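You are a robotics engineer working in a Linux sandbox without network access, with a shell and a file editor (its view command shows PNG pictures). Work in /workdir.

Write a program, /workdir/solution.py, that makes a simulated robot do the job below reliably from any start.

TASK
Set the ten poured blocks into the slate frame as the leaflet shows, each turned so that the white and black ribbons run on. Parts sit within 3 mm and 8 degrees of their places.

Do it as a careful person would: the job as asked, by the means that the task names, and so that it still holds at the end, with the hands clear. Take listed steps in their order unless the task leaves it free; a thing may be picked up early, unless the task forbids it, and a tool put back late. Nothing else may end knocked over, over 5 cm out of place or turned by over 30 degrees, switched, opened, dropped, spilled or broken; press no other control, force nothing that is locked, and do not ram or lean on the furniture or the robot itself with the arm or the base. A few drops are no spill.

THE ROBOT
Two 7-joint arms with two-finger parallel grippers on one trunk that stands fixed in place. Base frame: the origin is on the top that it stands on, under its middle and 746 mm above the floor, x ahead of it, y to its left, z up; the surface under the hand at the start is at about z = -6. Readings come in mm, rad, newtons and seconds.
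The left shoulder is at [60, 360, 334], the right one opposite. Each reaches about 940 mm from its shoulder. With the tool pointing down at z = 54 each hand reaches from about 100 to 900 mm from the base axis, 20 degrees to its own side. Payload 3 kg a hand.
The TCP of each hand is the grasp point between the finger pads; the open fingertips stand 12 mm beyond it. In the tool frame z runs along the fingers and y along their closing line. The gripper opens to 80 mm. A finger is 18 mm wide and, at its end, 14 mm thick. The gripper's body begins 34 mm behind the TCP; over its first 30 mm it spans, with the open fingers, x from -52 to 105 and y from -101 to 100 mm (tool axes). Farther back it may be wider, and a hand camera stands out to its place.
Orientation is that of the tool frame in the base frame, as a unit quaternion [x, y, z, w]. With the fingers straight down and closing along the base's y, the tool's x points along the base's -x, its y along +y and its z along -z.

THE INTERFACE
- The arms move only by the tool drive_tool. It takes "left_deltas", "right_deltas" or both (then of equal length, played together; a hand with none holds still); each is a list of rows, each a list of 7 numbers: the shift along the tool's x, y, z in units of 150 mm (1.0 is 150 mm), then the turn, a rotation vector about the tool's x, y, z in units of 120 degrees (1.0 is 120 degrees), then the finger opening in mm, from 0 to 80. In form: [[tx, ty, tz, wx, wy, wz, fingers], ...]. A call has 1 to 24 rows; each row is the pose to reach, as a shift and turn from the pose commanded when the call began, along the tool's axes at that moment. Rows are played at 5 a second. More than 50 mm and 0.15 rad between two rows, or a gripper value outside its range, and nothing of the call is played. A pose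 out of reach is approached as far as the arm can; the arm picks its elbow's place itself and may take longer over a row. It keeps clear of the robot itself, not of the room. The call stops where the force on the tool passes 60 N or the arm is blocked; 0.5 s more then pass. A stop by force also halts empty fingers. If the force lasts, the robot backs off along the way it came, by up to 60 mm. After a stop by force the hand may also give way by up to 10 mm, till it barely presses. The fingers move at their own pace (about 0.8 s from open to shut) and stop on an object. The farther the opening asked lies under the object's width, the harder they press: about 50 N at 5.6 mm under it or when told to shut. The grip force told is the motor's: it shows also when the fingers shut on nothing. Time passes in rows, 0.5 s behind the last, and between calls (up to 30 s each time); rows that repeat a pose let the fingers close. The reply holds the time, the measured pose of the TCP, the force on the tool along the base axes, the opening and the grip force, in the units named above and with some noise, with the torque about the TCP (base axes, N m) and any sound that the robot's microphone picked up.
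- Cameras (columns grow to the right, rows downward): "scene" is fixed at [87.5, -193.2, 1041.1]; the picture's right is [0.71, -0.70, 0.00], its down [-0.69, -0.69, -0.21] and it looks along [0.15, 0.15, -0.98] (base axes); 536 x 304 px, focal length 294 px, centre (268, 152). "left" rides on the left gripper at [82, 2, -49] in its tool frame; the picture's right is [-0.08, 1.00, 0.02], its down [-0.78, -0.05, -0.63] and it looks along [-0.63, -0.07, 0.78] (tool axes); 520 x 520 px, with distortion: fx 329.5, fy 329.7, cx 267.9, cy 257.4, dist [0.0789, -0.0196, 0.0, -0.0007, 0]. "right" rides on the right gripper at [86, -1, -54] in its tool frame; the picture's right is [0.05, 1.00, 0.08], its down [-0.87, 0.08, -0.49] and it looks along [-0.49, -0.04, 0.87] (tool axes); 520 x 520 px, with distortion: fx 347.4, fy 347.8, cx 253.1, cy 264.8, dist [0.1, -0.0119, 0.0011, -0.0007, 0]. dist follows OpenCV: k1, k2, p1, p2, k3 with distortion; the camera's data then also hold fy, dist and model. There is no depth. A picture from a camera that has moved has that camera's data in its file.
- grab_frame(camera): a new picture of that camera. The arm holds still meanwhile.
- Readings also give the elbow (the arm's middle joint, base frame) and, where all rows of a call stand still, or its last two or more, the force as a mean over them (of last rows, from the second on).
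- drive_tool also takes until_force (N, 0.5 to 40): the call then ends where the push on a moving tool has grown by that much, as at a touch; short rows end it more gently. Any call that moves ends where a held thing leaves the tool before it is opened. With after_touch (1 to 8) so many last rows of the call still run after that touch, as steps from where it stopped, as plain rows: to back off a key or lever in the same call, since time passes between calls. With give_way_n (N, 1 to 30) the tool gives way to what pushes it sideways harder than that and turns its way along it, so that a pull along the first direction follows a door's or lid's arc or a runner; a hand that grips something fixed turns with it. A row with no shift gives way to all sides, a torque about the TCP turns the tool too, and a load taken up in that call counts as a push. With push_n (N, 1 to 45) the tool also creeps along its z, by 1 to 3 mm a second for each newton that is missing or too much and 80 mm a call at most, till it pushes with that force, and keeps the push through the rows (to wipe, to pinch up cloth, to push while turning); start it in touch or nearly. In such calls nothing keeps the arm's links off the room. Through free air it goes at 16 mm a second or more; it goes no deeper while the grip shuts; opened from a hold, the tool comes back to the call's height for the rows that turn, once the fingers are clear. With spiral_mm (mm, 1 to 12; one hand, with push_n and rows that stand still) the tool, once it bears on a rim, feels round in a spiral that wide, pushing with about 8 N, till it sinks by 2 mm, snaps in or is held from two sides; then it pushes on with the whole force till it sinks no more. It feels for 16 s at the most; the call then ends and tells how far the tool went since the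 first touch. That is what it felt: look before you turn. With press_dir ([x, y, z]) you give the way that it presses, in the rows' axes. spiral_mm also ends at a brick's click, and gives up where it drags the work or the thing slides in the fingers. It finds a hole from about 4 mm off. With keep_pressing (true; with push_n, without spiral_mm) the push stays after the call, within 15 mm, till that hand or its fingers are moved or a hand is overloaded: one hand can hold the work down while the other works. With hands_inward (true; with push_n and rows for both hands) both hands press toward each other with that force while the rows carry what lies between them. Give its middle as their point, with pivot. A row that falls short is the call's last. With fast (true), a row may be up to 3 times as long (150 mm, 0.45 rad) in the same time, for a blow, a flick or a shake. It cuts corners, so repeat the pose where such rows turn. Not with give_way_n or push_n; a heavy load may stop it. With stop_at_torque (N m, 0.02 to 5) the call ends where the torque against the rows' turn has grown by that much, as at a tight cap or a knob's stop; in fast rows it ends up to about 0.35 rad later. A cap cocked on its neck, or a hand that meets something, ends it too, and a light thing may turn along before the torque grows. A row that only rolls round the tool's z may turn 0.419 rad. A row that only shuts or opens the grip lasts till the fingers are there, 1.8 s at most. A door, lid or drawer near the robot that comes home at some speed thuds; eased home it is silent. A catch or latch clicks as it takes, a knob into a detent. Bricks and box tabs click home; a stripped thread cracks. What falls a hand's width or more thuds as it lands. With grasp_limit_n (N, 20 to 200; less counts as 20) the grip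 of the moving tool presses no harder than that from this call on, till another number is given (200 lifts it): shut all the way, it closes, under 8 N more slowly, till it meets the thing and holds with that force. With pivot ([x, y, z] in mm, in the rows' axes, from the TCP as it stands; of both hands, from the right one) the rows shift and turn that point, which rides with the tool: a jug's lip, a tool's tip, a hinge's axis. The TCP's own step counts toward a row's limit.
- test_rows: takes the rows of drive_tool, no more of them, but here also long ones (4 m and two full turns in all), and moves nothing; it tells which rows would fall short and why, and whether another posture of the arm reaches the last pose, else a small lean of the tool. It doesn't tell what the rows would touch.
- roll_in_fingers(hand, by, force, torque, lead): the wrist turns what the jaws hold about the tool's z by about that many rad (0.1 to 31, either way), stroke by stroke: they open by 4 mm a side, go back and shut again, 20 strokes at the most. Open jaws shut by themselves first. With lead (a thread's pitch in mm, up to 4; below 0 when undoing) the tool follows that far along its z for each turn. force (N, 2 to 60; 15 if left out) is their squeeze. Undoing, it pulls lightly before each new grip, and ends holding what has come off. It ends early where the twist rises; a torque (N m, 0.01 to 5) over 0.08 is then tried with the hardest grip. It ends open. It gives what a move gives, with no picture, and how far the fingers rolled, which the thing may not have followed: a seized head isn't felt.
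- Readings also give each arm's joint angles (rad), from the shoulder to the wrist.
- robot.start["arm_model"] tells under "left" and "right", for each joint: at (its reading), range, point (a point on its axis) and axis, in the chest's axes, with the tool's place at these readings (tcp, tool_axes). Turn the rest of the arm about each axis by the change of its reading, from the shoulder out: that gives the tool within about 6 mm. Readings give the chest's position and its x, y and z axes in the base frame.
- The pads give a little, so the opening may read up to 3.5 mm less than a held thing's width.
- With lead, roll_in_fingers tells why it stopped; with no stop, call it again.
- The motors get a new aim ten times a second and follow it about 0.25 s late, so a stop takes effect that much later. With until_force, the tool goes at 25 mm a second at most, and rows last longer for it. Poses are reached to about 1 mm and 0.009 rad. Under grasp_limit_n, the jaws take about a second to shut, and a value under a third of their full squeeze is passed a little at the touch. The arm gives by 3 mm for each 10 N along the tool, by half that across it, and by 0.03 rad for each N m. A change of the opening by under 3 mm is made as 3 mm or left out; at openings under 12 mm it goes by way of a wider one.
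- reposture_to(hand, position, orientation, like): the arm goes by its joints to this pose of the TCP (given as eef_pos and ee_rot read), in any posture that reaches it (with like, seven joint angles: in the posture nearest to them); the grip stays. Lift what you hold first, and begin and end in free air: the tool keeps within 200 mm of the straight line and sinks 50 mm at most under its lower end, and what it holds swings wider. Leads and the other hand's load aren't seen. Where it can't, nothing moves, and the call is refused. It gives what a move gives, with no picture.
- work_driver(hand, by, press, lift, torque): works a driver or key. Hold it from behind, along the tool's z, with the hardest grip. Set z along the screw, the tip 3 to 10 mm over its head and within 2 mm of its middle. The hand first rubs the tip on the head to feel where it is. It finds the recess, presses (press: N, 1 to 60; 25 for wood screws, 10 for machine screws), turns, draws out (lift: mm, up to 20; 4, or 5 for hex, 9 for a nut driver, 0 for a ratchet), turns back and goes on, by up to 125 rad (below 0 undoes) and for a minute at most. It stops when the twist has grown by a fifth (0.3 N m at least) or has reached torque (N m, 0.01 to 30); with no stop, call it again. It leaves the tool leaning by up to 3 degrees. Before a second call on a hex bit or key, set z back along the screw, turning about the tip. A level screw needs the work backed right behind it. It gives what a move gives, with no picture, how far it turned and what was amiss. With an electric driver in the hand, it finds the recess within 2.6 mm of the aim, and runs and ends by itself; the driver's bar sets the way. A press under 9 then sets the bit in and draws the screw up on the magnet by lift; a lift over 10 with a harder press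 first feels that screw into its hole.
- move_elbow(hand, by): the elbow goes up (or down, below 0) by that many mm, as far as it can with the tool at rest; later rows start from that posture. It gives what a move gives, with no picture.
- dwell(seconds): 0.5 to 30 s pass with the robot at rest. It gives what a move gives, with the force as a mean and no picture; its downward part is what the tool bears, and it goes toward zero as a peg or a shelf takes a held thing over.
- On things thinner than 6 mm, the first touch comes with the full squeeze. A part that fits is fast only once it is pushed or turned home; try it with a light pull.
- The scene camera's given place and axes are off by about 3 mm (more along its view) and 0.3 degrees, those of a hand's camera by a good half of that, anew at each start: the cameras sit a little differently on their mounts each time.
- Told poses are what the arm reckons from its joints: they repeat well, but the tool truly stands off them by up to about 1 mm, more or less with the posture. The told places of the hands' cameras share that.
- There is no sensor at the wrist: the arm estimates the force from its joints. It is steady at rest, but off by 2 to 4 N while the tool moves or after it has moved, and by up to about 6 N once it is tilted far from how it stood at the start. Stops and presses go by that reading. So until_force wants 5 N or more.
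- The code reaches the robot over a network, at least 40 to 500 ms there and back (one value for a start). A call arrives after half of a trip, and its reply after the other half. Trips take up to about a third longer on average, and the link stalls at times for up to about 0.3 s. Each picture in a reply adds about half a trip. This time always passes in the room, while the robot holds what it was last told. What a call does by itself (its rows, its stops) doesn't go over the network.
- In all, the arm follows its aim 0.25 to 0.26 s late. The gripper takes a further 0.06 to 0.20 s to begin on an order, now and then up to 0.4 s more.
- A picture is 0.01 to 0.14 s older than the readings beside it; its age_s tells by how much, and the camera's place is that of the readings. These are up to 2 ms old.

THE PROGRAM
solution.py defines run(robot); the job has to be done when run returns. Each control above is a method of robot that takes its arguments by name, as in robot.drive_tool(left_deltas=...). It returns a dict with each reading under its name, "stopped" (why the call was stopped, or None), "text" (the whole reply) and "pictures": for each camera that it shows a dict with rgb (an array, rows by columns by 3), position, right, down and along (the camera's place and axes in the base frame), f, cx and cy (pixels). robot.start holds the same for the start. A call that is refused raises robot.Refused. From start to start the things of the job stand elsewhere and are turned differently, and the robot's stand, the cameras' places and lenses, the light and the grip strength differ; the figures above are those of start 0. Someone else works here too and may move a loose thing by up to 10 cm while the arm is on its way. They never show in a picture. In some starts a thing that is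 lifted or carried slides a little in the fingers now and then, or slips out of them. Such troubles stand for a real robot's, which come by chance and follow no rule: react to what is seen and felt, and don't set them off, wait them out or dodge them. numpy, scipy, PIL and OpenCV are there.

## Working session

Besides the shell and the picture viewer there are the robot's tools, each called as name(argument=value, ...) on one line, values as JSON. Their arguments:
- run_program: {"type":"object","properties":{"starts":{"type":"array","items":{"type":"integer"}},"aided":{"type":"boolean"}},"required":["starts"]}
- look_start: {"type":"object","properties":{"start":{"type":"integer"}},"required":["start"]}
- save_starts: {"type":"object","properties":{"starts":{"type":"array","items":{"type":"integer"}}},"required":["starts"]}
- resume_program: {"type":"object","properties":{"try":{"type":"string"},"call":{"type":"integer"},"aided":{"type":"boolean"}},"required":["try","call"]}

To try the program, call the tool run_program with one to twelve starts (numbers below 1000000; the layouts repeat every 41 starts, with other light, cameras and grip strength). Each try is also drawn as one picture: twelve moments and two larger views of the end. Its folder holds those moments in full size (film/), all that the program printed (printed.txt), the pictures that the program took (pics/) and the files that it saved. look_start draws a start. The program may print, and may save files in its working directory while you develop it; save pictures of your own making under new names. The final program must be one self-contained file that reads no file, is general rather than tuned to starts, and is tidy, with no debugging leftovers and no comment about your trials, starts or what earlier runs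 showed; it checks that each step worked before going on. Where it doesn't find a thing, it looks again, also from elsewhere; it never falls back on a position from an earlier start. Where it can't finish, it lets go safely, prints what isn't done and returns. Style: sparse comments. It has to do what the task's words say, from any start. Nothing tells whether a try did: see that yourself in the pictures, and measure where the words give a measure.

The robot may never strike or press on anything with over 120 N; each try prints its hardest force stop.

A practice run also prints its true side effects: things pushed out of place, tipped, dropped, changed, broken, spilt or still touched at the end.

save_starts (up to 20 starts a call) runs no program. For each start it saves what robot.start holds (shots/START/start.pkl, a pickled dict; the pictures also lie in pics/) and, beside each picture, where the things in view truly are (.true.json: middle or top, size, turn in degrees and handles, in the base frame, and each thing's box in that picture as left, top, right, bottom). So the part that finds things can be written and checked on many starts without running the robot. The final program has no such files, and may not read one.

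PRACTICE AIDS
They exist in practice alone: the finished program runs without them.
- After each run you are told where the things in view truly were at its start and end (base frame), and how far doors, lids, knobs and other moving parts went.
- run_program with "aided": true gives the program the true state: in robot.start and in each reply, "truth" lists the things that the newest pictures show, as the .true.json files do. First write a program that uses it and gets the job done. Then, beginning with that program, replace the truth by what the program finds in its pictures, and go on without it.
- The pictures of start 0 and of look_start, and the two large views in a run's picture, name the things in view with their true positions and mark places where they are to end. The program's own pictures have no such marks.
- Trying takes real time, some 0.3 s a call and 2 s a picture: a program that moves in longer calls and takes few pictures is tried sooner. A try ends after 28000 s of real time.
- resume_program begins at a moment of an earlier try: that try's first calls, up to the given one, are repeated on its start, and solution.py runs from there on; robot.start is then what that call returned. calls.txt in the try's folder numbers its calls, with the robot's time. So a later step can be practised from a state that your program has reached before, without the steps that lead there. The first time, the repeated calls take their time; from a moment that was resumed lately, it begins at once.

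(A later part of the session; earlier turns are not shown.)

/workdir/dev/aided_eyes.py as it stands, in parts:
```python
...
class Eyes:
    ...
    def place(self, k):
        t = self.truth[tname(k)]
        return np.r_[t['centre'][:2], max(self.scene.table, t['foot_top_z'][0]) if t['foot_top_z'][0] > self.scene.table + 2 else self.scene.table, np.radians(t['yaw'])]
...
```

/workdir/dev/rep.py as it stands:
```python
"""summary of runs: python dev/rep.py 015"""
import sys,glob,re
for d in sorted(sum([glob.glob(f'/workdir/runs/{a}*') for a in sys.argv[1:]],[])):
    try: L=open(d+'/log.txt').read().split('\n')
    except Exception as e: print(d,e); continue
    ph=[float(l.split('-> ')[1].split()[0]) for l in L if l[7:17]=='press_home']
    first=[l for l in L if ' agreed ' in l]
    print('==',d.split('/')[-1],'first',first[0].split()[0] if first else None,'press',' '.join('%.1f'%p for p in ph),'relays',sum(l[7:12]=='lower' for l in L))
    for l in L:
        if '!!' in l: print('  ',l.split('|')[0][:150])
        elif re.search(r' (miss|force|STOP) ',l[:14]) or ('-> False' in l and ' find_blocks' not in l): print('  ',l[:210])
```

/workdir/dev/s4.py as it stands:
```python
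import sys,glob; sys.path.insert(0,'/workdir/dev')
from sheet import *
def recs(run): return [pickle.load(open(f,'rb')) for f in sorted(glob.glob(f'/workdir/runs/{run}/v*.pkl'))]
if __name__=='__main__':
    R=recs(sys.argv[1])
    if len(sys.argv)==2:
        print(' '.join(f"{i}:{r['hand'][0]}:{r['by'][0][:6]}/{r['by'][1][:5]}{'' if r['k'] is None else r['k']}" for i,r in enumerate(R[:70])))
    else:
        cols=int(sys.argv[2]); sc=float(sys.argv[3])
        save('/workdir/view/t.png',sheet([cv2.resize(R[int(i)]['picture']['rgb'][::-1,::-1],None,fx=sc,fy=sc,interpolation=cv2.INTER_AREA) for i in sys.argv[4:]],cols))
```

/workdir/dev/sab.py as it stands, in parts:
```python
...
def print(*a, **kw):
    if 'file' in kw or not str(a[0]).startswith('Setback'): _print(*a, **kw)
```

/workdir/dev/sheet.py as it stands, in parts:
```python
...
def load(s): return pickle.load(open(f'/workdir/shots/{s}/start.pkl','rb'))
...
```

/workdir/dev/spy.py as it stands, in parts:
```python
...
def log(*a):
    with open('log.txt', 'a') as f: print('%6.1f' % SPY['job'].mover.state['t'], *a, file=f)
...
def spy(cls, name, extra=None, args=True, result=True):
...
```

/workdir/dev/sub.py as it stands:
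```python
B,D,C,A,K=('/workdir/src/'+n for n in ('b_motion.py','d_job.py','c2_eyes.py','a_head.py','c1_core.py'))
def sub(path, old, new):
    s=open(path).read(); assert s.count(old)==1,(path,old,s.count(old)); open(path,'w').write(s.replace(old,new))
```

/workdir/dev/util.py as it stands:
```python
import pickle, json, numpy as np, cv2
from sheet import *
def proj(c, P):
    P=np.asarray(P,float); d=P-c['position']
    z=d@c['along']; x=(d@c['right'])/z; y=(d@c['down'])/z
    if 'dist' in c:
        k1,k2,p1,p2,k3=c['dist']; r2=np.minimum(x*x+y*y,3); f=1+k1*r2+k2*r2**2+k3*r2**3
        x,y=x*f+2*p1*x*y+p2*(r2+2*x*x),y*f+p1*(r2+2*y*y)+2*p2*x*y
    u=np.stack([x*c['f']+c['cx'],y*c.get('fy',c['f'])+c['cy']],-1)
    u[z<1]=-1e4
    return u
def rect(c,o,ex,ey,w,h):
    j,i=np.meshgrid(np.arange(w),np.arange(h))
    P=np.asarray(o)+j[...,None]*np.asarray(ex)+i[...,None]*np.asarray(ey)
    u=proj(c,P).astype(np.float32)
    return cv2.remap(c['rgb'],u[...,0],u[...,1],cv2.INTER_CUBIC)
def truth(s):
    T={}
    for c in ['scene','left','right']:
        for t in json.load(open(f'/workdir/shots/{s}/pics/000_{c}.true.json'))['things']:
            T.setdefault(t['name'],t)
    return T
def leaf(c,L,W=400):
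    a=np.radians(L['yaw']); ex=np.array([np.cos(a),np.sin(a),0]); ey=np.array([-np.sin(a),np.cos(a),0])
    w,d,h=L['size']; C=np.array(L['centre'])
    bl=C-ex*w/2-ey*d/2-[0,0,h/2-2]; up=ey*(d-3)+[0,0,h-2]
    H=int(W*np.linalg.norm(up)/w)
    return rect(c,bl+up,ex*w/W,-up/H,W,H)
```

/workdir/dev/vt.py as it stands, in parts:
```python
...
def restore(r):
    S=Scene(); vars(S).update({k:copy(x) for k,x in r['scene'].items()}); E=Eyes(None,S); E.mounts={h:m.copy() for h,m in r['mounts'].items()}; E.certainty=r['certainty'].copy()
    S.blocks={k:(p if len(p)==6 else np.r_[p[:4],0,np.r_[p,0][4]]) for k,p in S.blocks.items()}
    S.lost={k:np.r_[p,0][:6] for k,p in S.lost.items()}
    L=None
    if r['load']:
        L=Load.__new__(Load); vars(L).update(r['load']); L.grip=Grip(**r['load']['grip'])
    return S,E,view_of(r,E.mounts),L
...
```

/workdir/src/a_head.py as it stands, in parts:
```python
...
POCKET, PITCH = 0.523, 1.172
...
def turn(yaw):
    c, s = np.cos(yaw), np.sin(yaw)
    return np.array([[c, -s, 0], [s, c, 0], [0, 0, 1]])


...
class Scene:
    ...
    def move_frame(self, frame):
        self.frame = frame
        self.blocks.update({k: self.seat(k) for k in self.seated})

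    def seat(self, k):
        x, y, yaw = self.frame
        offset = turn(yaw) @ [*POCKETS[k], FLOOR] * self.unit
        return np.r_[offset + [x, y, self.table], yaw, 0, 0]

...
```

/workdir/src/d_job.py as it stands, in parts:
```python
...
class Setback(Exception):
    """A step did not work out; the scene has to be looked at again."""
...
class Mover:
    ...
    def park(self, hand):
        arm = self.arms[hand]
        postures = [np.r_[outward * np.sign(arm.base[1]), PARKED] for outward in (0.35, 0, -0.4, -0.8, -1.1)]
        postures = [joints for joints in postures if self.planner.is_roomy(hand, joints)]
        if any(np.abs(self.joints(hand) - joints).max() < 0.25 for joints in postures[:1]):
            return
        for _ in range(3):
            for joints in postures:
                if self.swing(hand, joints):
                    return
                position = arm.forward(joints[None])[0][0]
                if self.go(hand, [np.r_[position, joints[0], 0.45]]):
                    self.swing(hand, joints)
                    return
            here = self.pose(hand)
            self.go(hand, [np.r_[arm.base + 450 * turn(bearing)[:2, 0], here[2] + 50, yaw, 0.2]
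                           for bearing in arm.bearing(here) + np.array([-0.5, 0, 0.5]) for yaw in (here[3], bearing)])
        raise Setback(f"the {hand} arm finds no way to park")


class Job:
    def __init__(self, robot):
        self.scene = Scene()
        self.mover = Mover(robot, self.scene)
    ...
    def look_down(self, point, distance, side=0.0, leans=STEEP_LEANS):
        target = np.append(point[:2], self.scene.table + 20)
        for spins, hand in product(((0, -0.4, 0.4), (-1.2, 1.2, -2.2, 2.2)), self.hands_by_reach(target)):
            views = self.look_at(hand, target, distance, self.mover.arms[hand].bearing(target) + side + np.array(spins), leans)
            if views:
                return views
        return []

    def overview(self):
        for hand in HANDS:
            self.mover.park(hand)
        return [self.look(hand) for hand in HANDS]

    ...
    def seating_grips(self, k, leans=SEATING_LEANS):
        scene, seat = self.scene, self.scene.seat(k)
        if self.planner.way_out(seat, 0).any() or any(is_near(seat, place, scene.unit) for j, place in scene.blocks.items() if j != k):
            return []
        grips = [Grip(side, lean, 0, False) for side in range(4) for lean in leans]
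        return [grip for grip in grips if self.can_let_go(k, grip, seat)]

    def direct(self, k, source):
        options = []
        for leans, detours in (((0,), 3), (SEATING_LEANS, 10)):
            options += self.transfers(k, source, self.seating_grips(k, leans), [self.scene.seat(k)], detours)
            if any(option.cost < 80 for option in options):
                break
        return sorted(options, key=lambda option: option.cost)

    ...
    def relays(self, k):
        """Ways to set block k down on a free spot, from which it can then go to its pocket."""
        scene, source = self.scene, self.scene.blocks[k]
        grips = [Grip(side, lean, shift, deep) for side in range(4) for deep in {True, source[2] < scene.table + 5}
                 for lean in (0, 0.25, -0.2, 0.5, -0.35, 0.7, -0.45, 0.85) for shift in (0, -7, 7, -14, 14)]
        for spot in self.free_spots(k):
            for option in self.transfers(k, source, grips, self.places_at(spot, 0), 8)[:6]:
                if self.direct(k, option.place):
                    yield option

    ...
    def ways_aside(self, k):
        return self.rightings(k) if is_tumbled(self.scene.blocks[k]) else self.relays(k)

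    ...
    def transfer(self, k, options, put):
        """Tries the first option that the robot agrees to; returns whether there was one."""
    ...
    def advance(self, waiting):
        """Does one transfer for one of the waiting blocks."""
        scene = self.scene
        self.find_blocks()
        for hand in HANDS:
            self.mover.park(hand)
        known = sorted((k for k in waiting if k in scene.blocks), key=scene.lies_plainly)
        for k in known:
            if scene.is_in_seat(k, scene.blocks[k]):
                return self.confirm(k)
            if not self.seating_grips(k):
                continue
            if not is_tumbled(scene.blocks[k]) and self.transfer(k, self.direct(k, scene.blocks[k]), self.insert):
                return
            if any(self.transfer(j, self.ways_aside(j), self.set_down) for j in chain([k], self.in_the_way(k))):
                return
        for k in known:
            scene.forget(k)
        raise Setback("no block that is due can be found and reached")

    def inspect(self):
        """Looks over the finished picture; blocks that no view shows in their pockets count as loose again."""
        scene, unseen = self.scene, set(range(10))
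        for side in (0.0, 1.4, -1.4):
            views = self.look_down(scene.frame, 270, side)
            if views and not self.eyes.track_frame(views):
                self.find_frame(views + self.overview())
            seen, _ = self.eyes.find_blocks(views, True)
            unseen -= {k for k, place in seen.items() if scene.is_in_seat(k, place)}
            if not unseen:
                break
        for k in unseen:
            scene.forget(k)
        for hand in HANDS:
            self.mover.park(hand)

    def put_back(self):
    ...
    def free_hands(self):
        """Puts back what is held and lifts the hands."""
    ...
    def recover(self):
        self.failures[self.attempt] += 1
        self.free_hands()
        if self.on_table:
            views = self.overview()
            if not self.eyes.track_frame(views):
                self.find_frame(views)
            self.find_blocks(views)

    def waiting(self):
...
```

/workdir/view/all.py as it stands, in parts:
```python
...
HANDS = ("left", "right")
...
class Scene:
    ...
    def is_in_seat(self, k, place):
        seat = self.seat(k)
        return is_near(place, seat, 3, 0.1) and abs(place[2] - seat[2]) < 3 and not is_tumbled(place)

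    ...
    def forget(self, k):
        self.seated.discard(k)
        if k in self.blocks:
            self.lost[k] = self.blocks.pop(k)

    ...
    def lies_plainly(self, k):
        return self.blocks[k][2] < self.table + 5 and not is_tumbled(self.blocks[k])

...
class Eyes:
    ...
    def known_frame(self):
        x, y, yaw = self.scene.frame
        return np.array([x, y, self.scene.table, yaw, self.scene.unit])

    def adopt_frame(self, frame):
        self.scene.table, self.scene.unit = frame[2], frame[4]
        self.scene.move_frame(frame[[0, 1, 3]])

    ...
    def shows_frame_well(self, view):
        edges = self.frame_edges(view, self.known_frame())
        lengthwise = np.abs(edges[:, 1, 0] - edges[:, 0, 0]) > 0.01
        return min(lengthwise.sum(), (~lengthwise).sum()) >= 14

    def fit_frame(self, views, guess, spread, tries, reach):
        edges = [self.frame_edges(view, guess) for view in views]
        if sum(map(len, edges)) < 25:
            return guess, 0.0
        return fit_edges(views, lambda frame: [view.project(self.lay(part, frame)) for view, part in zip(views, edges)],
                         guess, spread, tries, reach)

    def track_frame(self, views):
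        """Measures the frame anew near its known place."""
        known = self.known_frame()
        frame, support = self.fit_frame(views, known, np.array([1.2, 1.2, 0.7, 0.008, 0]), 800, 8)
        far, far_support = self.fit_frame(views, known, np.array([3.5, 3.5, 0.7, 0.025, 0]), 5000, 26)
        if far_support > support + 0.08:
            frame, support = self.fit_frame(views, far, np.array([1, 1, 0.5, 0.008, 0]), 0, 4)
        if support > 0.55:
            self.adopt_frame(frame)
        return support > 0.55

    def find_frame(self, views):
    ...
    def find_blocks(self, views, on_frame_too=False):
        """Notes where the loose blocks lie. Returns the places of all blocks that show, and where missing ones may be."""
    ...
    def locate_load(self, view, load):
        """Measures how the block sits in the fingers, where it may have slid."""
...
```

```bash
cd /workdir; cat > dev/sab2.py <<'E'


# ---- dev only: spoils the belief of the frame's place, as if the frame had been moved
_pick = Job.pick
SAB = dict(done=[], rng=None)
def pick(self, k, option):
    if not _pick(self, k, option): return False
    S = self.scene
    if SAB['rng'] is None: SAB['rng'] = np.random.default_rng(int(self.mover.robot.start['pictures']['left']['rgb'].sum()) + SALT)
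    rng = SAB['rng']
    if len(S.seated) in SAB['done'] or len(S.seated) not in SAB.setdefault('when', list(rng.choice(10, 5, False))) or option.place[2] < S.table + 3: return True
    SAB['done'].append(len(S.seated))
    shift = np.r_[turn(rng.uniform(0, 6.3))[:2, 0] * rng.uniform(10, 100), rng.uniform(-0.3, 0.3)]
    if rng.uniform() < 0.3: shift = np.r_[turn(S.frame[2] + rng.integers(4) * np.pi / 2)[:2, 0] * PITCH * S.unit, 0]
    S.move_frame(S.frame + shift); option.place = S.seat(k)
    log('!! SHIFT', k, shift)
    return True
Job.pick = pick
E
cat > dev/build.sh <<'E'
#!/bin/bash
cd /workdir; cat src/a_head.py src/b_motion.py src/c1_core.py src/c2_eyes.py src/d_job.py > solution.py
[ "$1" = final ] || cat dev/spy.py >> solution.py
[[ "$1" = sab* ]] && { echo "SALT = ${2:-0}"; cat dev/$1.py; } >> solution.py
python -c "import ast;ast.parse(open('/workdir/solution.py').read())" && (python -m pyflakes solution.py 2>/dev/null; wc -l solution.py)
E
dev/build.sh sab2 1
```

```text
1981 solution.py
```

run_program(starts=[41,45,48], aided=true)

```text
start 41: the program ran to its end; ended at 1227 s after 945 calls; force stops 0; side effects: none; picture: runs/029_start41/film.png
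truly, at the start (base frame, mm): slate frame middle [359.0, 7.0, 2.0], turned -96.0 degrees; low purple block middle [353.0, 318.0, 2.0], turned -106.0 degrees; tall purple block middle [86.0, -169.0, 9.0], turned 106.0 degrees; tall blue block middle [495.0, 5.0, 9.0], turned -135.0 degrees; low blue block middle [237.0, -7.0, 2.0], turned 143.0 degrees; low green block middle [241.0, 128.0, 2.0], turned 9.0 degrees; tall green block middle [449.0, 333.0, 9.0], turned -112.0 degrees; tall yellow block middle [174.0, -270.0, 9.0], turned -21.0 degrees; low yellow block middle [413.0, -225.0, 2.0], turned -139.0 degrees; low red block middle [145.0, -51.0, 2.0], turned -16.0 degrees; tall red block middle [175.0, 262.0, 9.0], turned 53.0 degrees; leaflet middle [640.0, -27.0, 132.0], turned -95.0 degrees
truly, at the end (base frame, mm): slate frame middle [358.0, 6.0, 2.0], turned -96.0 degrees; low purple block middle [400.0, 103.0, 12.0], turned -96.0 degrees; tall purple block middle [86.0, -169.0, 9.0], turned 106.0 degrees; tall blue block middle [495.0, 5.0, 9.0], turned -135.0 degrees; low blue block middle [349.0, 109.0, 12.0], turned -96.0 degrees; low green block middle [395.0, 53.0, 12.0], turned -95.0 degrees; tall green block middle [222.0, 81.0, 9.0], turned -95.0 degrees; tall yellow block middle [385.0, -46.0, 19.0], turned -95.0 degrees; low yellow block middle [339.0, 9.0, 12.0], turned -96.0 degrees; low red block middle [380.0, -96.0, 12.0], turned -96.0 degrees; tall red block middle [330.0, -92.0, 19.0], turned -96.0 degrees
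Setback: the frame is not where it was
Setback: the left hand fell short: stopped in row 6 (left hand): the held thing left the tool; the commanded pose is now the measured one
Setback: block 0 does not go in
Setback: block 0 does not go in
Setback: block 0 does not go in
Setback: the right hand fell short: stopped in row 5 (right hand): the held thing left the tool; the commanded pose is now the measured one
Setback: the right hand fell short: stopped in row 10 (right hand): the held thing left the tool; the commanded pose is now the measured one
Setback: the left hand fell short: stopped in row 9 (left hand): the held thing left the tool; the commanded pose is now the measured one
Setback: the frame is not where it was
Setback: the right hand fell short: out of reach
Setback: the left hand fell short: out of reach
Setback: the right hand fell short: out of reach
Setback: the right hand fell short: out of reach
Setback: the left hand fell short: out of reach
Setback: the right hand fell short: out of reach
Setback: the right hand fell short: out of reach
Setback: the left hand fell short: out of reach
Setback: the left hand fell short: out of reach
Setback: the left hand fell short: out of reach
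Setback: the right hand fell short: out of reach
Not done: these blocks are not set: tall purple, tall blue, tall green
t 1227 cpu 70 pics 181

start 45: the program ran to its end; ended at 1280 s after 1093 calls; force stops 0; side effects: none; picture: runs/029_start45/film.png
truly, at the start (base frame, mm): slate frame middle [281.0, 92.0, 8.0], turned -98.0 degrees; low purple block middle [105.0, 1.0, 8.0], turned -9.0 degrees; tall purple block middle [151.0, 116.0, 15.0], turned 62.0 degrees; tall blue block middle [453.0, 188.0, 15.0], turned 139.0 degrees; low blue block middle [332.0, 373.0, 8.0], turned -20.0 degrees; low green block middle [474.0, -17.0, 8.0], turned -80.0 degrees; tall green block middle [400.0, 97.0, 15.0], turned 62.0 degrees; tall yellow block middle [559.0, 393.0, 15.0], turned -28.0 degrees; low yellow block middle [311.0, 278.0, 8.0], turned 69.0 degrees; low red block middle [123.0, -80.0, 8.0], turned 57.0 degrees; tall red block middle [406.0, 533.0, 15.0], turned -146.0 degrees; leaflet middle [651.0, 104.0, 139.0], turned -97.0 degrees
truly, at the end (base frame, mm): slate frame middle [281.0, 92.0, 8.0], turned -98.0 degrees; low purple block middle [361.0, 302.0, 8.0], turned -98.0 degrees; tall purple block middle [151.0, 116.0, 15.0], turned 62.0 degrees; tall blue block middle [453.0, 188.0, 15.0], turned 139.0 degrees; low blue block middle [278.0, 193.0, 18.0], turned -98.0 degrees; low green block middle [319.0, 137.0, 18.0], turned -98.0 degrees; tall green block middle [400.0, 97.0, 15.0], turned 62.0 degrees; tall yellow block middle [559.0, 393.0, 15.0], turned -28.0 degrees; low yellow block middle [263.0, 94.0, 18.0], turned -98.0 degrees; low red block middle [298.0, -12.0, 18.0], turned -98.0 degrees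; tall red block middle [406.0, 533.0, 15.0], turned -146.0 degrees
Setback: the frame is not where it was
Setback: block 0 was not caught
Setback: the frame is not where it was
Setback: the frame is not where it was
Setback: block 0 does not go in
Setback: the frame is not where it was
Setback: block 0 does not go in
Setback: block 0 does not go in
Setback: block 0 does not go in
Setback: block 0 does not go in
Setback: block 0 does not go in
Setback: block 0 does not go in
Setback: the frame is not where it was
Setback: block 0 does not go in
Setback: block 0 does not go in
Setback: the frame is not where it was
Setback: the frame is not where it was
Setback: block 0 does not go in
Setback: block 0 does not go in
Setback: block 0 does not go in
Not done: these blocks are not set: low purple, tall purple, tall blue, tall green, tall yellow, tall red
t 1280 cpu 64 pics 195

start 48: the program ran to its end; ended at 518 s after 388 calls; force stops 0; side effects: none; picture: runs/029_start48/film.png
truly, at the start (base frame, mm): slate frame middle [416.0, 218.0, 9.0], turned -133.0 degrees; low purple block middle [578.0, 342.0, 8.0], turned -2.0 degrees; tall purple block middle [547.0, 181.0, 16.0], turned 57.0 degrees; tall blue block middle [181.0, -44.0, 16.0], turned 65.0 degrees; low blue block middle [680.0, 309.0, 8.0], turned -2.0 degrees; low green block middle [93.0, 229.0, 8.0], turned -2.0 degrees; tall green block middle [182.0, 115.0, 16.0], turned -78.0 degrees; tall yellow block middle [465.0, 64.0, 16.0], turned -121.0 degrees; low yellow block middle [229.0, 294.0, 8.0], turned 0.0 degrees; low red block middle [414.0, 460.0, 8.0], turned -78.0 degrees; tall red block middle [309.0, 63.0, 16.0], turned -76.0 degrees; leaflet middle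 [628.0, -25.0, 143.0], turned -135.0 degrees
truly, at the end (base frame, mm): slate frame middle [416.0, 218.0, 9.0], turned -133.0 degrees; low purple block middle [511.0, 272.0, 19.0], turned -133.0 degrees; tall purple block middle [473.0, 307.0, 26.0], turned -133.0 degrees; tall blue block middle [475.0, 234.0, 26.0], turned -133.0 degrees; low blue block middle [438.0, 268.0, 19.0], turned -133.0 degrees; low green block middle [439.0, 196.0, 19.0], turned -133.0 degrees; tall green block middle [402.0, 231.0, 26.0], turned -134.0 degrees; tall yellow block middle [404.0, 158.0, 26.0], turned -133.0 degrees; low yellow block middle [366.0, 193.0, 19.0], turned -133.0 degrees; low red block middle [369.0, 120.0, 19.0], turned -133.0 degrees; tall red block middle [331.0, 157.0, 26.0], turned -133.0 degrees
Setback: the frame is not where it was
Setback: the frame is not where it was
Setback: the frame is not where it was
Setback: the frame is not where it was
Setback: the frame is not where it was
All ten blocks sit in the frame as the leaflet shows.
t 518 cpu 42 pics 78
```

```bash
cd /workdir; python dev/rep.py 029 | grep -v " miss " | cut -c1-160
```

```text
== 029_start41 first 51.9 press 1.3 1.7 6.1 1.4 0.5 9.3 9.3 9.6 9.9 10.1 10.2 9.6 8.8 9.7 9.5 9.1 9.0 9.2 9.1 9.1 6.9 6.2 6.4 6.5 2.4 1.1 1.1 12.1 13.9 11.0 rel
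     66.8 !! SHIFT 8 [-36.09 -11.93   0.08]
     69.9 track_frame [[v14]] -> False S[0.22 0.25] [322.6   -4.52 268.81  -7.86  43.  ] err[-36.4  -11.52   4.79]
     71.5 track_frame [[v14 v15]] -> False S[0.21 0.20] [322.6   -4.52 268.81  -7.86  43.  ] err[-36.4  -11.52   4.79]
     71.5 !! work the frame is not where it was 
     88.6 track_frame [[v17 v18]] -> False S[0.20 0.32 0.37] [322.6   -4.52 268.81  -7.86  43.  ] err[-36.4  -11.52   4.79]
    123.6 !! SHIFT 7 [ 4.9  50.16  0.  ]
    123.6 STOP 93 drive_tool drive<drive<move<carry stopped in row 6 (left hand): the held thing left the tool; the commanded pose is now the measured one ['hea
    125.5 force left move carry stopped in row 6 (left hand): the held thing left the tool; the commanded pose is now the measured one [ 381.4  -124.2   190.   
    125.5 !! work the left hand fell short: stopped in row 6 (left hand): the held thing left the tool; the commanded pose is now the measured one 
    250.5 !! SHIFT 0 [ -5.12 -50.14   0.  ]
    252.6 track_frame [[v39]] -> False S[0.51 0.51] [359.25   8.14 264.19  -7.7   43.  ] err[0.25 0.14 0.17]
    262.2 track_frame [[v41]] -> False S[0.52 0.52] [360.16   7.35 264.3   -7.86  43.  ] err[ 1.16 -0.65  0.28]
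    271.9 track_frame [[v43]] -> False S[0.51 0.52] [360.29   7.37 264.3   -7.99  43.  ] err[ 1.29 -0.63  0.28]
    280.2 track_frame [[v45]] -> False S[0.53 0.53] [360.23   7.19 264.24  -8.15  43.  ] err[ 1.23 -0.81  0.22]
    289.6 track_frame [[v47]] -> False S[0.51 0.51] [360.17   7.3  264.29  -8.18  43.  ] err[ 1.17 -0.7   0.27]
    298.9 !! work block 0 does not go in 
    319.1 pick [0 T(23 right [2, 0, 0, False] 57 False)] -> False  
    338.3 track_frame [[v54]] -> False S[0.54 0.54] [357.99   7.32 264.45  -7.16  43.  ] err[-1.01 -0.68  0.43]
    346.6 track_frame [[v56]] -> False S[0.53 0.53] [359.81   7.09 264.39  -7.83  43.  ] err[ 0.81 -0.91  0.37]
    354.9 track_frame [[v58]] -> False S[0.50 0.51] [359.52   7.11 264.43  -7.92  43.  ] err[ 0.52 -0.89  0.41]
    364.8 track_frame [[v60]] -> False S[0.53 0.53] [359.37   7.09 264.38  -8.23  43.  ] err[ 0.37 -0.91  0.36]
    374.3 track_frame [[v62]] -> False S[0.53 0.53] [359.69   6.98 264.46  -7.8   43.  ] err[ 0.69 -1.02  0.44]
    383.7 !! work block 0 does not go in 
    412.3 track_frame [[v68]] -> False S[0.55 0.55] [358.01   7.37 264.49  -7.14  43.  ] err[-0.99 -0.63  0.47]
    421.9 track_frame [[v70]] -> False S[0.54 0.54] [358.64   7.34 264.31  -7.5   43.  ] err[-0.36 -0.66  0.29]
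    431.7 track_frame [[v72]] -> False S[0.53 0.54] [358.74   7.39 264.29  -7.63  43.  ] err[-0.26 -0.61  0.27]
    441.2 track_frame [[v74]] -> False S[0.54 0.54] [358.54   7.32 264.31  -7.73  43.  ] err[-0.46 -0.68  0.29]
    458.0 !! work block 0 does not go in 
    486.9 STOP 395 drive_tool drive<drive<move<pick stopped in row 5 (right hand): the held thing left the tool; the commanded pose is now the measured one []
    488.7 force right move pick stopped in row 5 (right hand): the held thing left the tool; the commanded pose is now the measured one [398.7  216.9   67.7    
    488.7 !! pick the right hand fell short: stopped in row 5 (right hand): the held thing left the tool; the commanded pose is now the measured one 
    596.0 STOP 473 drive_tool drive<drive<move<carry stopped in row 10 (right hand): the held thing left the tool; the commanded pose is now the measured one ['
    598.5 force right move carry stopped in row 10 (right hand): the held thing left the tool; the commanded pose is now the measured one [222.9  152.3  190.4  
    598.5 !! work the right hand fell short: stopped in row 10 (right hand): the held thing left the tool; the commanded pose is now the measured one 
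    680.5 !! SHIFT 6 [ 21.76 -97.     0.23]
    680.5 STOP 522 drive_tool drive<drive<move<carry stopped in row 9 (left hand): the held thing left the tool; the commanded pose is now the measured one []
    683.0 force left move carry stopped in row 9 (left hand): the held thing left the tool; the commanded pose is now the measured one [ 395.7  -150.     78.1  
    683.0 !! work the left hand fell short: stopped in row 9 (left hand): the held thing left the tool; the commanded pose is now the measured one 
    688.3 track_frame [[v103 v104]] -> False S[0.20 0.24] [380.57 -91.61 277.37  -7.7   43.  ] err[ 22.57 -97.61  13.35]
    723.3 track_frame [[v109]] -> False S[0.51 0.51] [357.38   6.3  264.51  -6.51  43.  ] err[-0.62  0.3   0.49]
    754.7 track_frame [[v113]] -> False S[0.46 0.46] [359.03   6.43 264.36  -7.8   43.  ] err[1.03 0.43 0.34]
    756.2 track_frame [[v113 v114]] -> False S[0.52 0.52] [359.03   6.43 264.36  -7.8   43.  ] err[1.03 0.43 0.34]
    756.2 !! work the frame is not where it was 
    786.1 force right move insert None [342.3    8.2   52.    -0.1    0.01] [-2.5, -1.7, 12.5] [-1.23 -0.59  2.28  2.42  0.98  0.54  0.33]
    789.0 force right move insert None [342.6   8.6  51.   -0.1   0. ] [-2.6, -3.0, 39.5] [-1.23 -0.59  2.29  2.42  1.    0.53  0.32]
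    789.0 !! work the right hand fell short: out of reach 
    828.4 force left move insert None [341.     8.9   51.2    1.48   0.01] [-1.0, 1.7, 30.0] [-1.06 -0.71  2.12  2.44  1.19  0.64  1.56]
    828.4 !! work the left hand fell short: out of reach 
    866.9 force right move insert None [341.2    9.3   47.5    1.47   0.01] [-1.9, 0.2, 23.3] [ 0.24  0.46  0.58  2.45 -0.7   0.39 -0.05]
    867.7 force right move insert None [341.1    9.1   45.8    1.47   0.01] [2.8, 1.1, 24.5] [ 0.24  0.46  0.57  2.45 -0.71  0.39 -0.04]
    874.3 force right move insert None [340.9   10.    46.     1.46  -0.01] [0.0, -0.7, 10.1] [ 0.24  0.46  0.56  2.46 -0.7   0.36 -0.04]
    877.3 force right move insert None [340.5   10.5   45.6    1.45  -0.02] [-1.2, -0.3, 36.1] [ 0.25  0.46  0.55  2.46 -0.71  0.35 -0.03]
    877.3 !! work the right hand fell short: out of reach 
    912.1 force right move insert None [341.6    9.    51.8   -0.09  -0.01] [-1.3, 0.0, 12.0] [-1.22 -0.59  2.28  2.42  1.    0.52  0.32]
    915.1 force right move insert None [342.9    9.    51.2   -0.09  -0.01] [-2.4, 1.4, 40.3] [-1.22 -0.6   2.28  2.42  1.    0.53  0.31]
    915.1 !! work the right hand fell short: out of reach 
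    951.8 force left move insert None [339.5    5.6   53.6   -1.66   0.3 ] [-5.5, 1.1, 28.5] [ 0.65  0.39  0.28  2.36 -0.49  0.69 -0.31]
    951.8 !! work the left hand fell short: out of reach 
    990.6 force right move insert None [340.2    9.9   51.3    1.47  -0.01] [-2.1, 0.3, 25.1] [ 0.23  0.45  0.58  2.46 -0.7   0.37 -0.04]
    991.4 force right move insert None [340.4    9.8   51.     1.47  -0.01] [-2.3, 0.2, 35.2] [ 0.22  0.45  0.59  2.46 -0.69  0.38 -0.05]
   1000.9 force right move insert None [341.    10.9   50.9    1.46  -0.  ] [-3.9, -5.0, 35.1] [ 0.23  0.45  0.58  2.45 -0.68  0.38 -0.04]
   1000.9 !! work the right hand fell short: out of reach 
   1044.5 force right move insert None [340.3    8.1   50.9   -1.67  -0.  ] [-2.6, -4.5, 35.7] [-0.02  0.56  0.81  2.43 -0.94  0.5  -3.03]
   1044.5 !! work the right hand fell short: out of reach 
   1081.8 track_frame [[v161]] -> False S[0.52 0.53] [357.58   6.45 264.49  -6.6   43.  ] err[-0.42  0.45  0.47]
   1089.0 force left move insert None [341.6    7.6   51.5    3.04  -0.28] [1.4, 1.9, 22.5] [ 1.46  0.45 -0.56  2.36  0.69  0.73 -2.93]
   1089.8 force left move insert None [340.8    7.8   47.5    3.04  -0.29] [2.2, -1.1, 26.4] [ 1.45  0.46 -0.55  2.36  0.7   0.72 -2.94]
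   1092.0 track_frame [[v163]] -> False S[0.52 0.52] [357.92   6.81 264.44  -6.79  43.  ] err[-0.08  0.81  0.42]
   1099.1 force left move insert None [340.2    8.5   47.4    3.04  -0.27] [-0.9, 4.9, 31.9] [ 1.45  0.45 -0.55  2.37  0.7   0.7  -2.93]
   1099.1 !! work the left hand fell short: out of reach 
   1136.8 force left move insert None [344.6   7.2  53.3  -0.1   0.3] [-1.2, 3.8, 38.2] [0.54 0.39 0.29 2.38 0.15 0.62 0.59]
   1136.8 !! work the left hand fell short: out of reach 
   1171.3 force left move insert None [340.5    5.6   53.5   -1.66   0.29] [-1.2, 1.4, 28.1] [ 0.66  0.39  0.27  2.37 -0.49  0.68 -0.32]
   1171.3 !! work the left hand fell short: out of reach 
   1210.6 force right move insert None [340.4    8.5   50.9    3.04   0.  ] [-2.7, -4.4, 37.1] [ 0.03  0.52  0.76  2.44 -0.88  0.46 -1.5 ]
   1210.6 !! work the right hand fell short: out of reach 
== 029_start45 first 55.1 press 3.0 3.4 2.9 2.1 8.6 8.8 8.0 7.9 8.3 8.3 8.9 9.3 8.8 8.9 9.4 8.7 8.8 8.3 8.3 8.4 8.3 9.2 8.1 8.6 8.4 8.4 8.6 8.5 8.5 8.5 8.6 9.4 
     95.0 !! SHIFT 7 [ 7.34 49.96  0.  ]
    159.1 track_frame [[v23]] -> False S[0.44 0.44] [288.9  142.19 261.69   0.24  43.08] err[ 7.9  50.19 -0.33]
    160.5 track_frame [[v23 v24]] -> False S[0.47 0.47] [288.9  142.19 261.69   0.24  43.08] err[ 7.9  50.19 -0.33]
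    160.5 !! work the frame is not where it was 
    195.8 track_frame [[v30]] -> False S[0.47 0.47] [288.46 141.74 261.64  -1.09  43.08] err[ 7.46 49.74 -0.38]
    233.9 force right pick g stopped in row 5 (right hand): the force on the tool changed by as much as was asked; the commanded pose now lies on the row's line
    235.9 !! pick block 0 was not caught 
    240.8 track_frame [[v34 v35]] -> False S[0.52 0.52] [288.46 141.74 261.64  -1.09  43.08] err[ 7.46 49.74 -0.38]
    253.7 !! SHIFT 0 [ 7.36 49.96  0.  ]
    256.8 track_frame [[v37]] -> False S[0.33 0.34] [287.8  141.59 261.64  -0.6   43.08] err[ 6.8  49.59 -0.38]
    258.3 track_frame [[v37 v38]] -> False S[0.38 0.35] [287.8  141.59 261.64  -0.6   43.08] err[ 6.8  49.59 -0.38]
    258.3 !! work the frame is not where it was 
    272.3 track_frame [[v40 v41]] -> False S[0.53 0.53] [287.8  141.59 261.64  -0.6   43.08] err[ 6.8  49.59 -0.38]
    286.5 track_frame [[v43]] -> False S[0.48 0.48] [280.4   91.79 261.63  -0.41  43.08] err[-0.6  -0.21 -0.39]
    295.7 track_frame [[v45]] -> False S[0.51 0.51] [280.96  92.   261.66  -1.26  43.08] err[-0.04 -0.   -0.36]
    297.1 track_frame [[v45 v46]] -> False S[0.55 0.55] [280.96  92.   261.66  -1.26  43.08] err[-0.04 -0.   -0.36]
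    297.1 !! work the frame is not where it was 
    341.1 track_frame [[v53]] -> False S[0.53 0.53] [279.88  91.93 261.7   -1.02  43.08] err[-1.12 -0.07 -0.32]
    364.1 !! work block 0 does not go in 
    395.4 track_frame [[v61]] -> False S[0.43 0.43] [280.33  91.69 261.65  -0.52  43.08] err[-0.67 -0.31 -0.37]
    396.8 track_frame [[v61 v62]] -> False S[0.52 0.52] [280.33  91.69 261.65  -0.52  43.08] err[-0.67 -0.31 -0.37]
    396.8 !! work the frame is not where it was 
    424.2 track_frame [[v67]] -> False S[0.50 0.50] [280.39  91.75 261.66  -0.51  43.08] err[-0.61 -0.25 -0.36]
    433.6 track_frame [[v69]] -> False S[0.50 0.50] [281.44  91.98 261.74  -1.17  43.08] err[ 0.44 -0.02 -0.28]
    443.1 track_frame [[v71]] -> False S[0.50 0.51] [281.27  91.97 261.76  -1.37  43.08] err[ 0.27 -0.03 -0.25]
    452.5 track_frame [[v73]] -> False S[0.47 0.47] [280.98  91.35 261.56  -1.08  43.08] err[-0.02 -0.65 -0.46]
    461.9 track_frame [[v75]] -> False S[0.51 0.51] [281.08  91.66 261.56  -1.1   43.08] err[ 0.08 -0.34 -0.46]
    471.6 !! work block 0 does not go in 
    535.1 !! work block 0 does not go in 
    606.1 !! work block 0 does not go in 
    671.8 !! work block 0 does not go in 
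    734.7 !! work block 0 does not go in 
    771.4 track_frame [[v117]] -> False S[0.54 0.54] [279.56  91.43 261.58  -0.34  43.08] err[-1.44 -0.57 -0.44]
    781.6 track_frame [[v119]] -> False S[0.53 0.53] [280.5   92.13 261.68  -1.16  43.08] err[-0.5   0.13 -0.34]
    791.3 force left press_home g stopped in row 3 (left hand): the force on the tool changed by as much as was asked; the commanded pose now lies on the row's 
    792.3 track_frame [[v121]] -> False S[0.54 0.54] [279.96  92.45 261.76  -1.27  43.08] err[-1.04  0.45 -0.26]
    803.5 track_frame [[v123]] -> False S[0.54 0.54] [280.77  91.71 261.74  -0.84  43.08] err[-0.23 -0.29 -0.28]
    813.0 track_frame [[v125]] -> False S[0.53 0.53] [281.08  92.06 261.76  -1.14  43.08] err[ 0.08  0.06 -0.26]
    823.4 !! work block 0 does not go in 
    861.4 track_frame [[v131]] -> False S[0.50 0.50] [279.8   91.28 261.63  -0.68  43.08] err[-1.2  -0.72 -0.39]
    870.6 track_frame [[v133]] -> False S[0.50 0.50] [281.17  91.72 261.68  -1.07  43.08] err[ 0.17 -0.28 -0.33]
    877.8 force left press_home g stopped in row 3 (left hand): the force on the tool changed by as much as was asked; the commanded pose now lies on the row's 
    879.9 track_frame [[v135]] -> False S[0.51 0.51] [281.3   91.5  261.75  -0.77  43.08] err[ 0.3  -0.5  -0.27]
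    881.5 track_frame [[v135 v136]] -> False S[0.52 0.52] [281.3   91.5  261.75  -0.77  43.08] err[ 0.3  -0.5  -0.27]
    881.5 !! work the frame is not where it was 
    943.2 !! work block 0 does not go in 
   1002.0 !! work block 0 does not go in 
   1032.6 track_frame [[v159]] -> False S[0.46 0.43] [279.19  91.77 261.62  -0.62  43.08] err[-1.81 -0.23 -0.4 ]
   1034.1 track_frame [[v159 v160]] -> False S[0.53 0.53] [279.19  91.77 261.62  -0.62  43.08] err[-1.81 -0.23 -0.4 ]
   1034.1 !! work the frame is not where it was 
   1064.8 track_frame [[v165]] -> False S[0.49 0.49] [280.35  91.48 261.61  -0.5   43.08] err[-0.65 -0.52 -0.41]
   1066.3 track_frame [[v165 v166]] -> False S[0.52 0.52] [280.35  91.48 261.61  -0.5   43.08] err[-0.65 -0.52 -0.41]
   1066.3 !! work the frame is not where it was 
   1130.3 !! work block 0 does not go in 
   1194.1 !! work block 0 does not go in 
   1259.8 !! work block 0 does not go in 
== 029_start48 first 47.3 press 0.8 2.1 2.0 0.4 1.4 1.0 0.6 1.3 0.7 1.1 relays 5
     59.5 !! SHIFT 8 [ 37.74 -35.45   0.  ]
     62.1 track_frame [[v13]] -> False S[0.29 0.31] [453.54 182.44 226.8    0.16  44.18] err[ 37.54 -35.56  -0.21]
     63.4 track_frame [[v13 v14]] -> False S[0.37 0.37] [453.54 182.44 226.8    0.16  44.18] err[ 37.54 -35.56  -0.21]
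     63.4 !! work the frame is not where it was 
     76.0 !! lower the left hand fell short: out of reach 
     86.0 track_frame [[v16 v17]] -> False S[0.42 0.43] [453.54 182.44 226.8    0.16  44.18] err[ 37.54 -35.56  -0.21]
    122.5 !! SHIFT 7 [ 69.45 -70.48  -0.19]
    127.3 track_frame [[v22]] -> False S[0.10 0.11] [485.83 147.15 215.63   0.48  44.18] err[ 69.83 -70.85 -11.39]
    128.7 track_frame [[v22 v23]] -> False S[0.11 0.12] [485.83 147.15 215.63   0.48  44.18] err[ 69.83 -70.85 -11.39]
    128.7 !! work the frame is not where it was 
    141.1 track_frame [[v25 v26]] -> False S[0.19 0.20] [485.83 147.15 215.63   0.48  44.18] err[ 69.83 -70.85 -11.39]
    206.4 !! SHIFT 3 [ 37.72 -35.48   0.  ]
    213.6 track_frame [[v33]] -> False S[0.30 0.30] [453.59 182.76 226.77   0.58  44.18] err[ 37.59 -35.24  -0.25]
    214.9 track_frame [[v33 v34]] -> False S[0.33 0.33] [453.59 182.76 226.77   0.58  44.18] err[ 37.59 -35.24  -0.25]
    214.9 !! work the frame is not where it was 
    230.4 track_frame [[v36 v37]] -> False S[0.45 0.45] [453.59 182.76 226.77   0.58  44.18] err[ 37.59 -35.24  -0.25]
    293.6 !! SHIFT 0 [22.22 20.06  0.23]
    297.8 track_frame [[v45]] -> False S[0.16 0.19] [438.8  237.35 239.77   0.53  44.18] err[22.8  19.35 12.75]
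    299.1 track_frame [[v45 v46]] -> False S[0.18 0.18] [438.8  237.35 239.77   0.53  44.18] err[22.8  19.35 12.75]
    299.1 !! work the frame is not where it was 
    301.2 !! set_down there is no way to carry block 0 
    301.2 !! set_down there is no way to carry block 0 
    301.2 !! set_down there is no way to carry block 0 
    301.2 !! set_down there is no way to carry block 0 
    316.6 track_frame [[v48 v49]] -> False S[0.22 0.26] [438.8  237.35 239.77   0.53  44.18] err[22.8  19.35 12.75]
    375.0 !! SHIFT 6 [35.47 37.73  0.  ]
    377.0 track_frame [[v57]] -> False S[0.42 0.41] [452.3  256.35 226.79   0.05  44.18] err[36.3  38.35 -0.23]
    378.4 track_frame [[v57 v58]] -> False S[0.47 0.46] [452.3  256.35 226.79   0.05  44.18] err[36.3  38.35 -0.23]
    378.4 !! work the frame is not where it was 
    394.6 track_frame [[v60 v61]] -> False S[0.52 0.53] [452.3  256.35 226.79   0.05  44.18] err[36.3  38.35 -0.23]
```

```bash
cd /workdir/dev; python - <<'E'
from sub import *
sub(C, '''            frame, support = self.fit_frame(views, far, np.array([1, 1, 0.5, 0.008, 0]), 0, 4)
        if support > 0.55:
            self.adopt_frame(frame)
        return support > 0.55
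''', '''            frame, support = self.fit_frame(views, far, spread, 0, 4)
        slips = [np.r_[turn(frame[3] + side * np.pi / 2)[:, 0] * PITCH * frame[4], 0, 0] for side in range(4)]
        found = support > 0.55 and all(self.fit_frame(views, frame + slip, spread, 0, 4)[1] < support for slip in slips)
        if found:
            self.adopt_frame(frame)
        return found
''')
sub(C, '''        """Measures the frame anew near its known place."""
        known = self.known_frame()
        frame, support = self.fit_frame(views, known, np.array([1.2, 1.2, 0.7, 0.008, 0]), 800, 8)
''', '''        """Measures the frame anew near its known place, making sure that it isn't a whole pocket off."""
        known, spread = self.known_frame(), np.array([1.2, 1.2, 0.7, 0.008, 0])
        frame, support = self.fit_frame(views, known, spread, 800, 8)
''')
sub(D, '''    def inspect(self):
        """Looks over the finished picture; blocks that no view shows in their pockets count as loose again."""
        scene, unseen = self.scene, set(range(10))
        for side in (0.0, 1.4, -1.4):
            views = self.look_down(scene.frame, 270, side)
            if views and not self.eyes.track_frame(views):
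                self.find_frame(views + self.overview())
            seen, _ = self.eyes.find_blocks(views, True)
            unseen -= {k for k, place in seen.items() if scene.is_in_seat(k, place)}
            if not unseen:
                break
        for k in unseen:
            scene.forget(k)
        for hand in HANDS:
            self.mover.park(hand)
''', '''    def inspect(self, first_looks=()):
        """Looks over the frame; seated blocks that no view shows in their pockets count as loose again."""
        scene, unseen = self.scene, set(self.scene.seated)
        for views in chain(first_looks, (self.look_down(scene.frame, 270, side) for side in (0, 1.4, -1.4))):
            if views and not self.eyes.track_frame(views):
                self.find_frame(views + self.overview())
            seen, _ = self.eyes.find_blocks(views, True)
            unseen -= {k for k, place in seen.items() if scene.is_in_seat(k, place)}
            if not unseen:
                break
        for k in unseen:
            scene.forget(k)
        self.mover.park_both()
''')
sub(D, '''            views = self.overview()
            if not self.eyes.track_frame(views):
                self.find_frame(views)
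            self.find_blocks(views)
''', '''            views = self.overview()
            self.inspect([views])
            self.find_blocks(views)
''')
sub(D, '''        raise Setback(f"the {hand} arm finds no way to park")
''', '''        raise Setback(f"the {hand} arm finds no way to park")

    def park_both(self):
        for hand in HANDS:
            self.park(hand)
''')
sub(D, '''    def overview(self):
        for hand in HANDS:
            self.mover.park(hand)
''', '''    def overview(self):
        self.mover.park_both()
''')
sub(D, '''        self.find_blocks()
        for hand in HANDS:
            self.mover.park(hand)
''', '''        self.find_blocks()
        self.mover.park_both()
''')
sub(D, '''            self.free_hands()
            for hand in HANDS:
                self.mover.park(hand)
''', '''            self.free_hands()
            self.mover.park_both()
''')
sub(D, '''                return
        for k in known:
            scene.forget(k)
''', '''                return
        strays = [j for j in scene.blocks if j not in scene.seated and not scene.lies_plainly(j)]
        if any(self.transfer(j, self.ways_aside(j), self.set_down) for j in strays):
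            return
        for k in known + strays:
            scene.forget(k)
''')
sub(D, '''                if self.direct(k, option.place):
''', '''                if not self.seating_grips(k) or self.direct(k, option.place):
''')
sub(D, '''        """Ways to set block k down on a free spot, from which it can then go to its pocket."""''', '''        """Ways to set block k down on a free spot, from which it can then go to its pocket if that is free."""''')
E
cat > t26.py <<'E'
"""margin of the slip check in track_frame on recorded views"""
from vt import *
import pickle
out=[]
for d in sorted(sum([glob.glob(f'/workdir/runs/{a}*') for a in sys.argv[1:]],[])):
    for f in sorted(glob.glob(d+'/v*.pkl')):
        r=pickle.load(open(f,'rb'))
        if r['by'][0] not in ('look_at_load','confirm'): continue
        S,E,v,L=restore(r)
        if L: E.locate_load(v,L)
        if L and not E.shows_frame_well(v): continue
        sp=np.array([1.2, 1.2, 0.7, 0.008, 0]); fr,s=E.fit_frame([v],E.known_frame(),sp,800,8)
        alt=[E.fit_frame([v], fr+np.r_[turn(fr[3] + side * np.pi / 2)[:, 0] * PITCH * fr[4], 0, 0], sp, 0, 4)[1] for side in range(4)]
        out.append((s-max(alt),s,f[14:],r['by'][0],np.array(alt)))
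out.sort(key=lambda o:o[0]); print(len(out))
for o in out[:8]: print('%.2f %.2f'%o[:2],*o[2:])
print(np.percentile([o[1] for o in out],[0,1,5,20,50]))
E
python t26.py 026 027 028
```

```text
362
-0.48 0.00 026_start25/v043.pkl confirm [0.48 0.29 0.34 0.31]
-0.47 0.00 026_start22/v043.pkl confirm [0.47 0.3  0.31 0.23]
-0.01 0.66 028_start58/v020.pkl look_at_load [0.62 0.22 0.66 0.34]
0.01 0.64 026_start22/v014.pkl look_at_load [0.46 0.38 0.64 0.34]
0.01 0.75 027_start28/v020.pkl look_at_load [0.63 0.3  0.73 0.39]
0.02 0.79 027_start28/v021.pkl confirm [0.6  0.26 0.78 0.41]
0.02 0.75 028_start58/v021.pkl confirm [0.65 0.26 0.74 0.43]
0.02 0.69 026_start22/v015.pkl confirm [0.55 0.37 0.66 0.37]
[0.   0.61 0.68 0.74 0.81]
```

```bash
cd /workdir/dev; python - <<'E'
from sub import *
sub(C, "spread, 0, 4)[1] < support for slip in slips)", "spread, 0, 4)[1] < support + 0.07 for slip in slips)")
E
cd ..; dev/build.sh sab2 1; sed -i 's/^    for l in L:$/    n=0\n    for l in L:\n        if " miss " in l[:14] or "track_frame" in l or "the held thing left" in l and "!!" not in l: continue\n        n+= "!!" in l or bool(re.search(r" (force|STOP) ",l[:14]))\n        if n>25: break/' dev/rep.py; sed -i "s/' '.join('%.1f'%p for p in ph)/' '.join('%.1f'%p for p in ph[:24])/" dev/rep.py; python dev/rep.py 028_start37
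```

```text
1984 solution.py
== 028_start37 first 61.2 press 1.8 0.9 1.0 0.4 1.0 0.8 0.5 0.7 1.4 1.6 relays 0
    107.9 !! work the left hand fell short: stopped in row 8 (left hand): the held thing left the tool; the commanded pose is now the measured one 
```

run_program(starts=[41,45], aided=true)

```text
start 41: the program crashed; ended at 89 s after 68 calls; force stops 0; side effects: none; picture: runs/030_start41/film.png
truly, at the start (base frame, mm): slate frame middle [359.0, 7.0, 2.0], turned -96.0 degrees; low purple block middle [353.0, 318.0, 2.0], turned -106.0 degrees; tall purple block middle [86.0, -169.0, 9.0], turned 106.0 degrees; tall blue block middle [495.0, 5.0, 9.0], turned -135.0 degrees; low blue block middle [237.0, -7.0, 2.0], turned 143.0 degrees; low green block middle [241.0, 128.0, 2.0], turned 9.0 degrees; tall green block middle [449.0, 333.0, 9.0], turned -112.0 degrees; tall yellow block middle [174.0, -270.0, 9.0], turned -21.0 degrees; low yellow block middle [413.0, -225.0, 2.0], turned -139.0 degrees; low red block middle [145.0, -51.0, 2.0], turned -16.0 degrees; tall red block middle [175.0, 262.0, 9.0], turned 53.0 degrees; leaflet middle [640.0, -27.0, 132.0], turned -95.0 degrees
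truly, at the end (base frame, mm): slate frame middle [359.0, 7.0, 2.0], turned -96.0 degrees; low purple block middle [353.0, 318.0, 2.0], turned -106.0 degrees; tall purple block middle [86.0, -169.0, 9.0], turned 106.0 degrees; tall blue block middle [495.0, 5.0, 9.0], turned -135.0 degrees; low blue block middle [237.0, -7.0, 2.0], turned 143.0 degrees; low green block middle [241.0, 128.0, 2.0], turned 9.0 degrees; tall green block middle [449.0, 333.0, 9.0], turned -112.0 degrees; tall yellow block middle [174.0, -270.0, 9.0], turned -21.0 degrees; low yellow block middle [413.0, -225.0, 2.0], turned -139.0 degrees; low red block middle [301.0, -221.0, 2.0], turned -91.0 degrees; tall red block middle [175.0, 262.0, 9.0], turned 53.0 degrees
Setback: the frame is not where it was
t 88 cpu 11 pics 21
Traceback (most recent call last):
  File "solution.py", line 1964, in run
    try: J.run()
         ~~~~~^^
  File "solution.py", line 1860, in run
    self.recover()
    ~~~~~~~~~~~~^^
  File "solution.py", line 1895, in g
    try: r = f(self, *a, **kw)
             ~^^^^^^^^^^^^^^^^
  File "solution.py", line 1836, in recover
    self.inspect([views])
    ~~~~~~~~~~~~^^^^^^^^^
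  File "solution.py", line 1899, in g
    log(name, brief(a) if args else '', '->', brief(r) if result else '', 'S' + brief(SPY['support'][n:][-8:]) if cls is Eyes else '', extra(self, *a) if extra else '')
                                                                                                                                       ~~~~~^^^^^^^^^^
TypeError: <lambda>() takes 1 positional argument but 2 were given

start 45: the program crashed; ended at 233 s after 166 calls; force stops 0; side effects: none; picture: runs/030_start45/film.png
truly, at the start (base frame, mm): slate frame middle [281.0, 92.0, 8.0], turned -98.0 degrees; low purple block middle [105.0, 1.0, 8.0], turned -9.0 degrees; tall purple block middle [151.0, 116.0, 15.0], turned 62.0 degrees; tall blue block middle [453.0, 188.0, 15.0], turned 139.0 degrees; low blue block middle [332.0, 373.0, 8.0], turned -20.0 degrees; low green block middle [474.0, -17.0, 8.0], turned -80.0 degrees; tall green block middle [400.0, 97.0, 15.0], turned 62.0 degrees; tall yellow block middle [559.0, 393.0, 15.0], turned -28.0 degrees; low yellow block middle [311.0, 278.0, 8.0], turned 69.0 degrees; low red block middle [123.0, -80.0, 8.0], turned 57.0 degrees; tall red block middle [406.0, 533.0, 15.0], turned -146.0 degrees; leaflet middle [651.0, 104.0, 139.0], turned -97.0 degrees
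truly, at the end (base frame, mm): slate frame middle [281.0, 92.0, 8.0], turned -98.0 degrees; low purple block middle [105.0, 1.0, 8.0], turned -9.0 degrees; tall purple block middle [151.0, 116.0, 15.0], turned 62.0 degrees; tall blue block middle [453.0, 188.0, 15.0], turned 139.0 degrees; low blue block middle [399.0, -39.0, 8.0], turned -98.0 degrees; low green block middle [320.0, 138.0, 18.0], turned -99.0 degrees; tall green block middle [400.0, 97.0, 15.0], turned 62.0 degrees; tall yellow block middle [559.0, 393.0, 15.0], turned -28.0 degrees; low yellow block middle [262.0, 94.0, 18.0], turned -98.0 degrees; low red block middle [298.0, -12.0, 18.0], turned -98.0 degrees; tall red block middle [406.0, 533.0, 15.0], turned -146.0 degrees
Setback: the frame is not where it was
t 233 cpu 19 pics 39
Traceback (most recent call last):
  File "solution.py", line 1964, in run
    try: J.run()
         ~~~~~^^
  File "solution.py", line 1860, in run
    self.recover()
    ~~~~~~~~~~~~^^
  File "solution.py", line 1895, in g
    try: r = f(self, *a, **kw)
             ~^^^^^^^^^^^^^^^^
  File "solution.py", line 1836, in recover
    self.inspect([views])
    ~~~~~~~~~~~~^^^^^^^^^
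  File "solution.py", line 1899, in g
    log(name, brief(a) if args else '', '->', brief(r) if result else '', 'S' + brief(SPY['support'][n:][-8:]) if cls is Eyes else '', extra(self, *a) if extra else '')
                                                                                                                                       ~~~~~^^^^^^^^^^
TypeError: <lambda>() takes 1 positional argument but 2 were given
```

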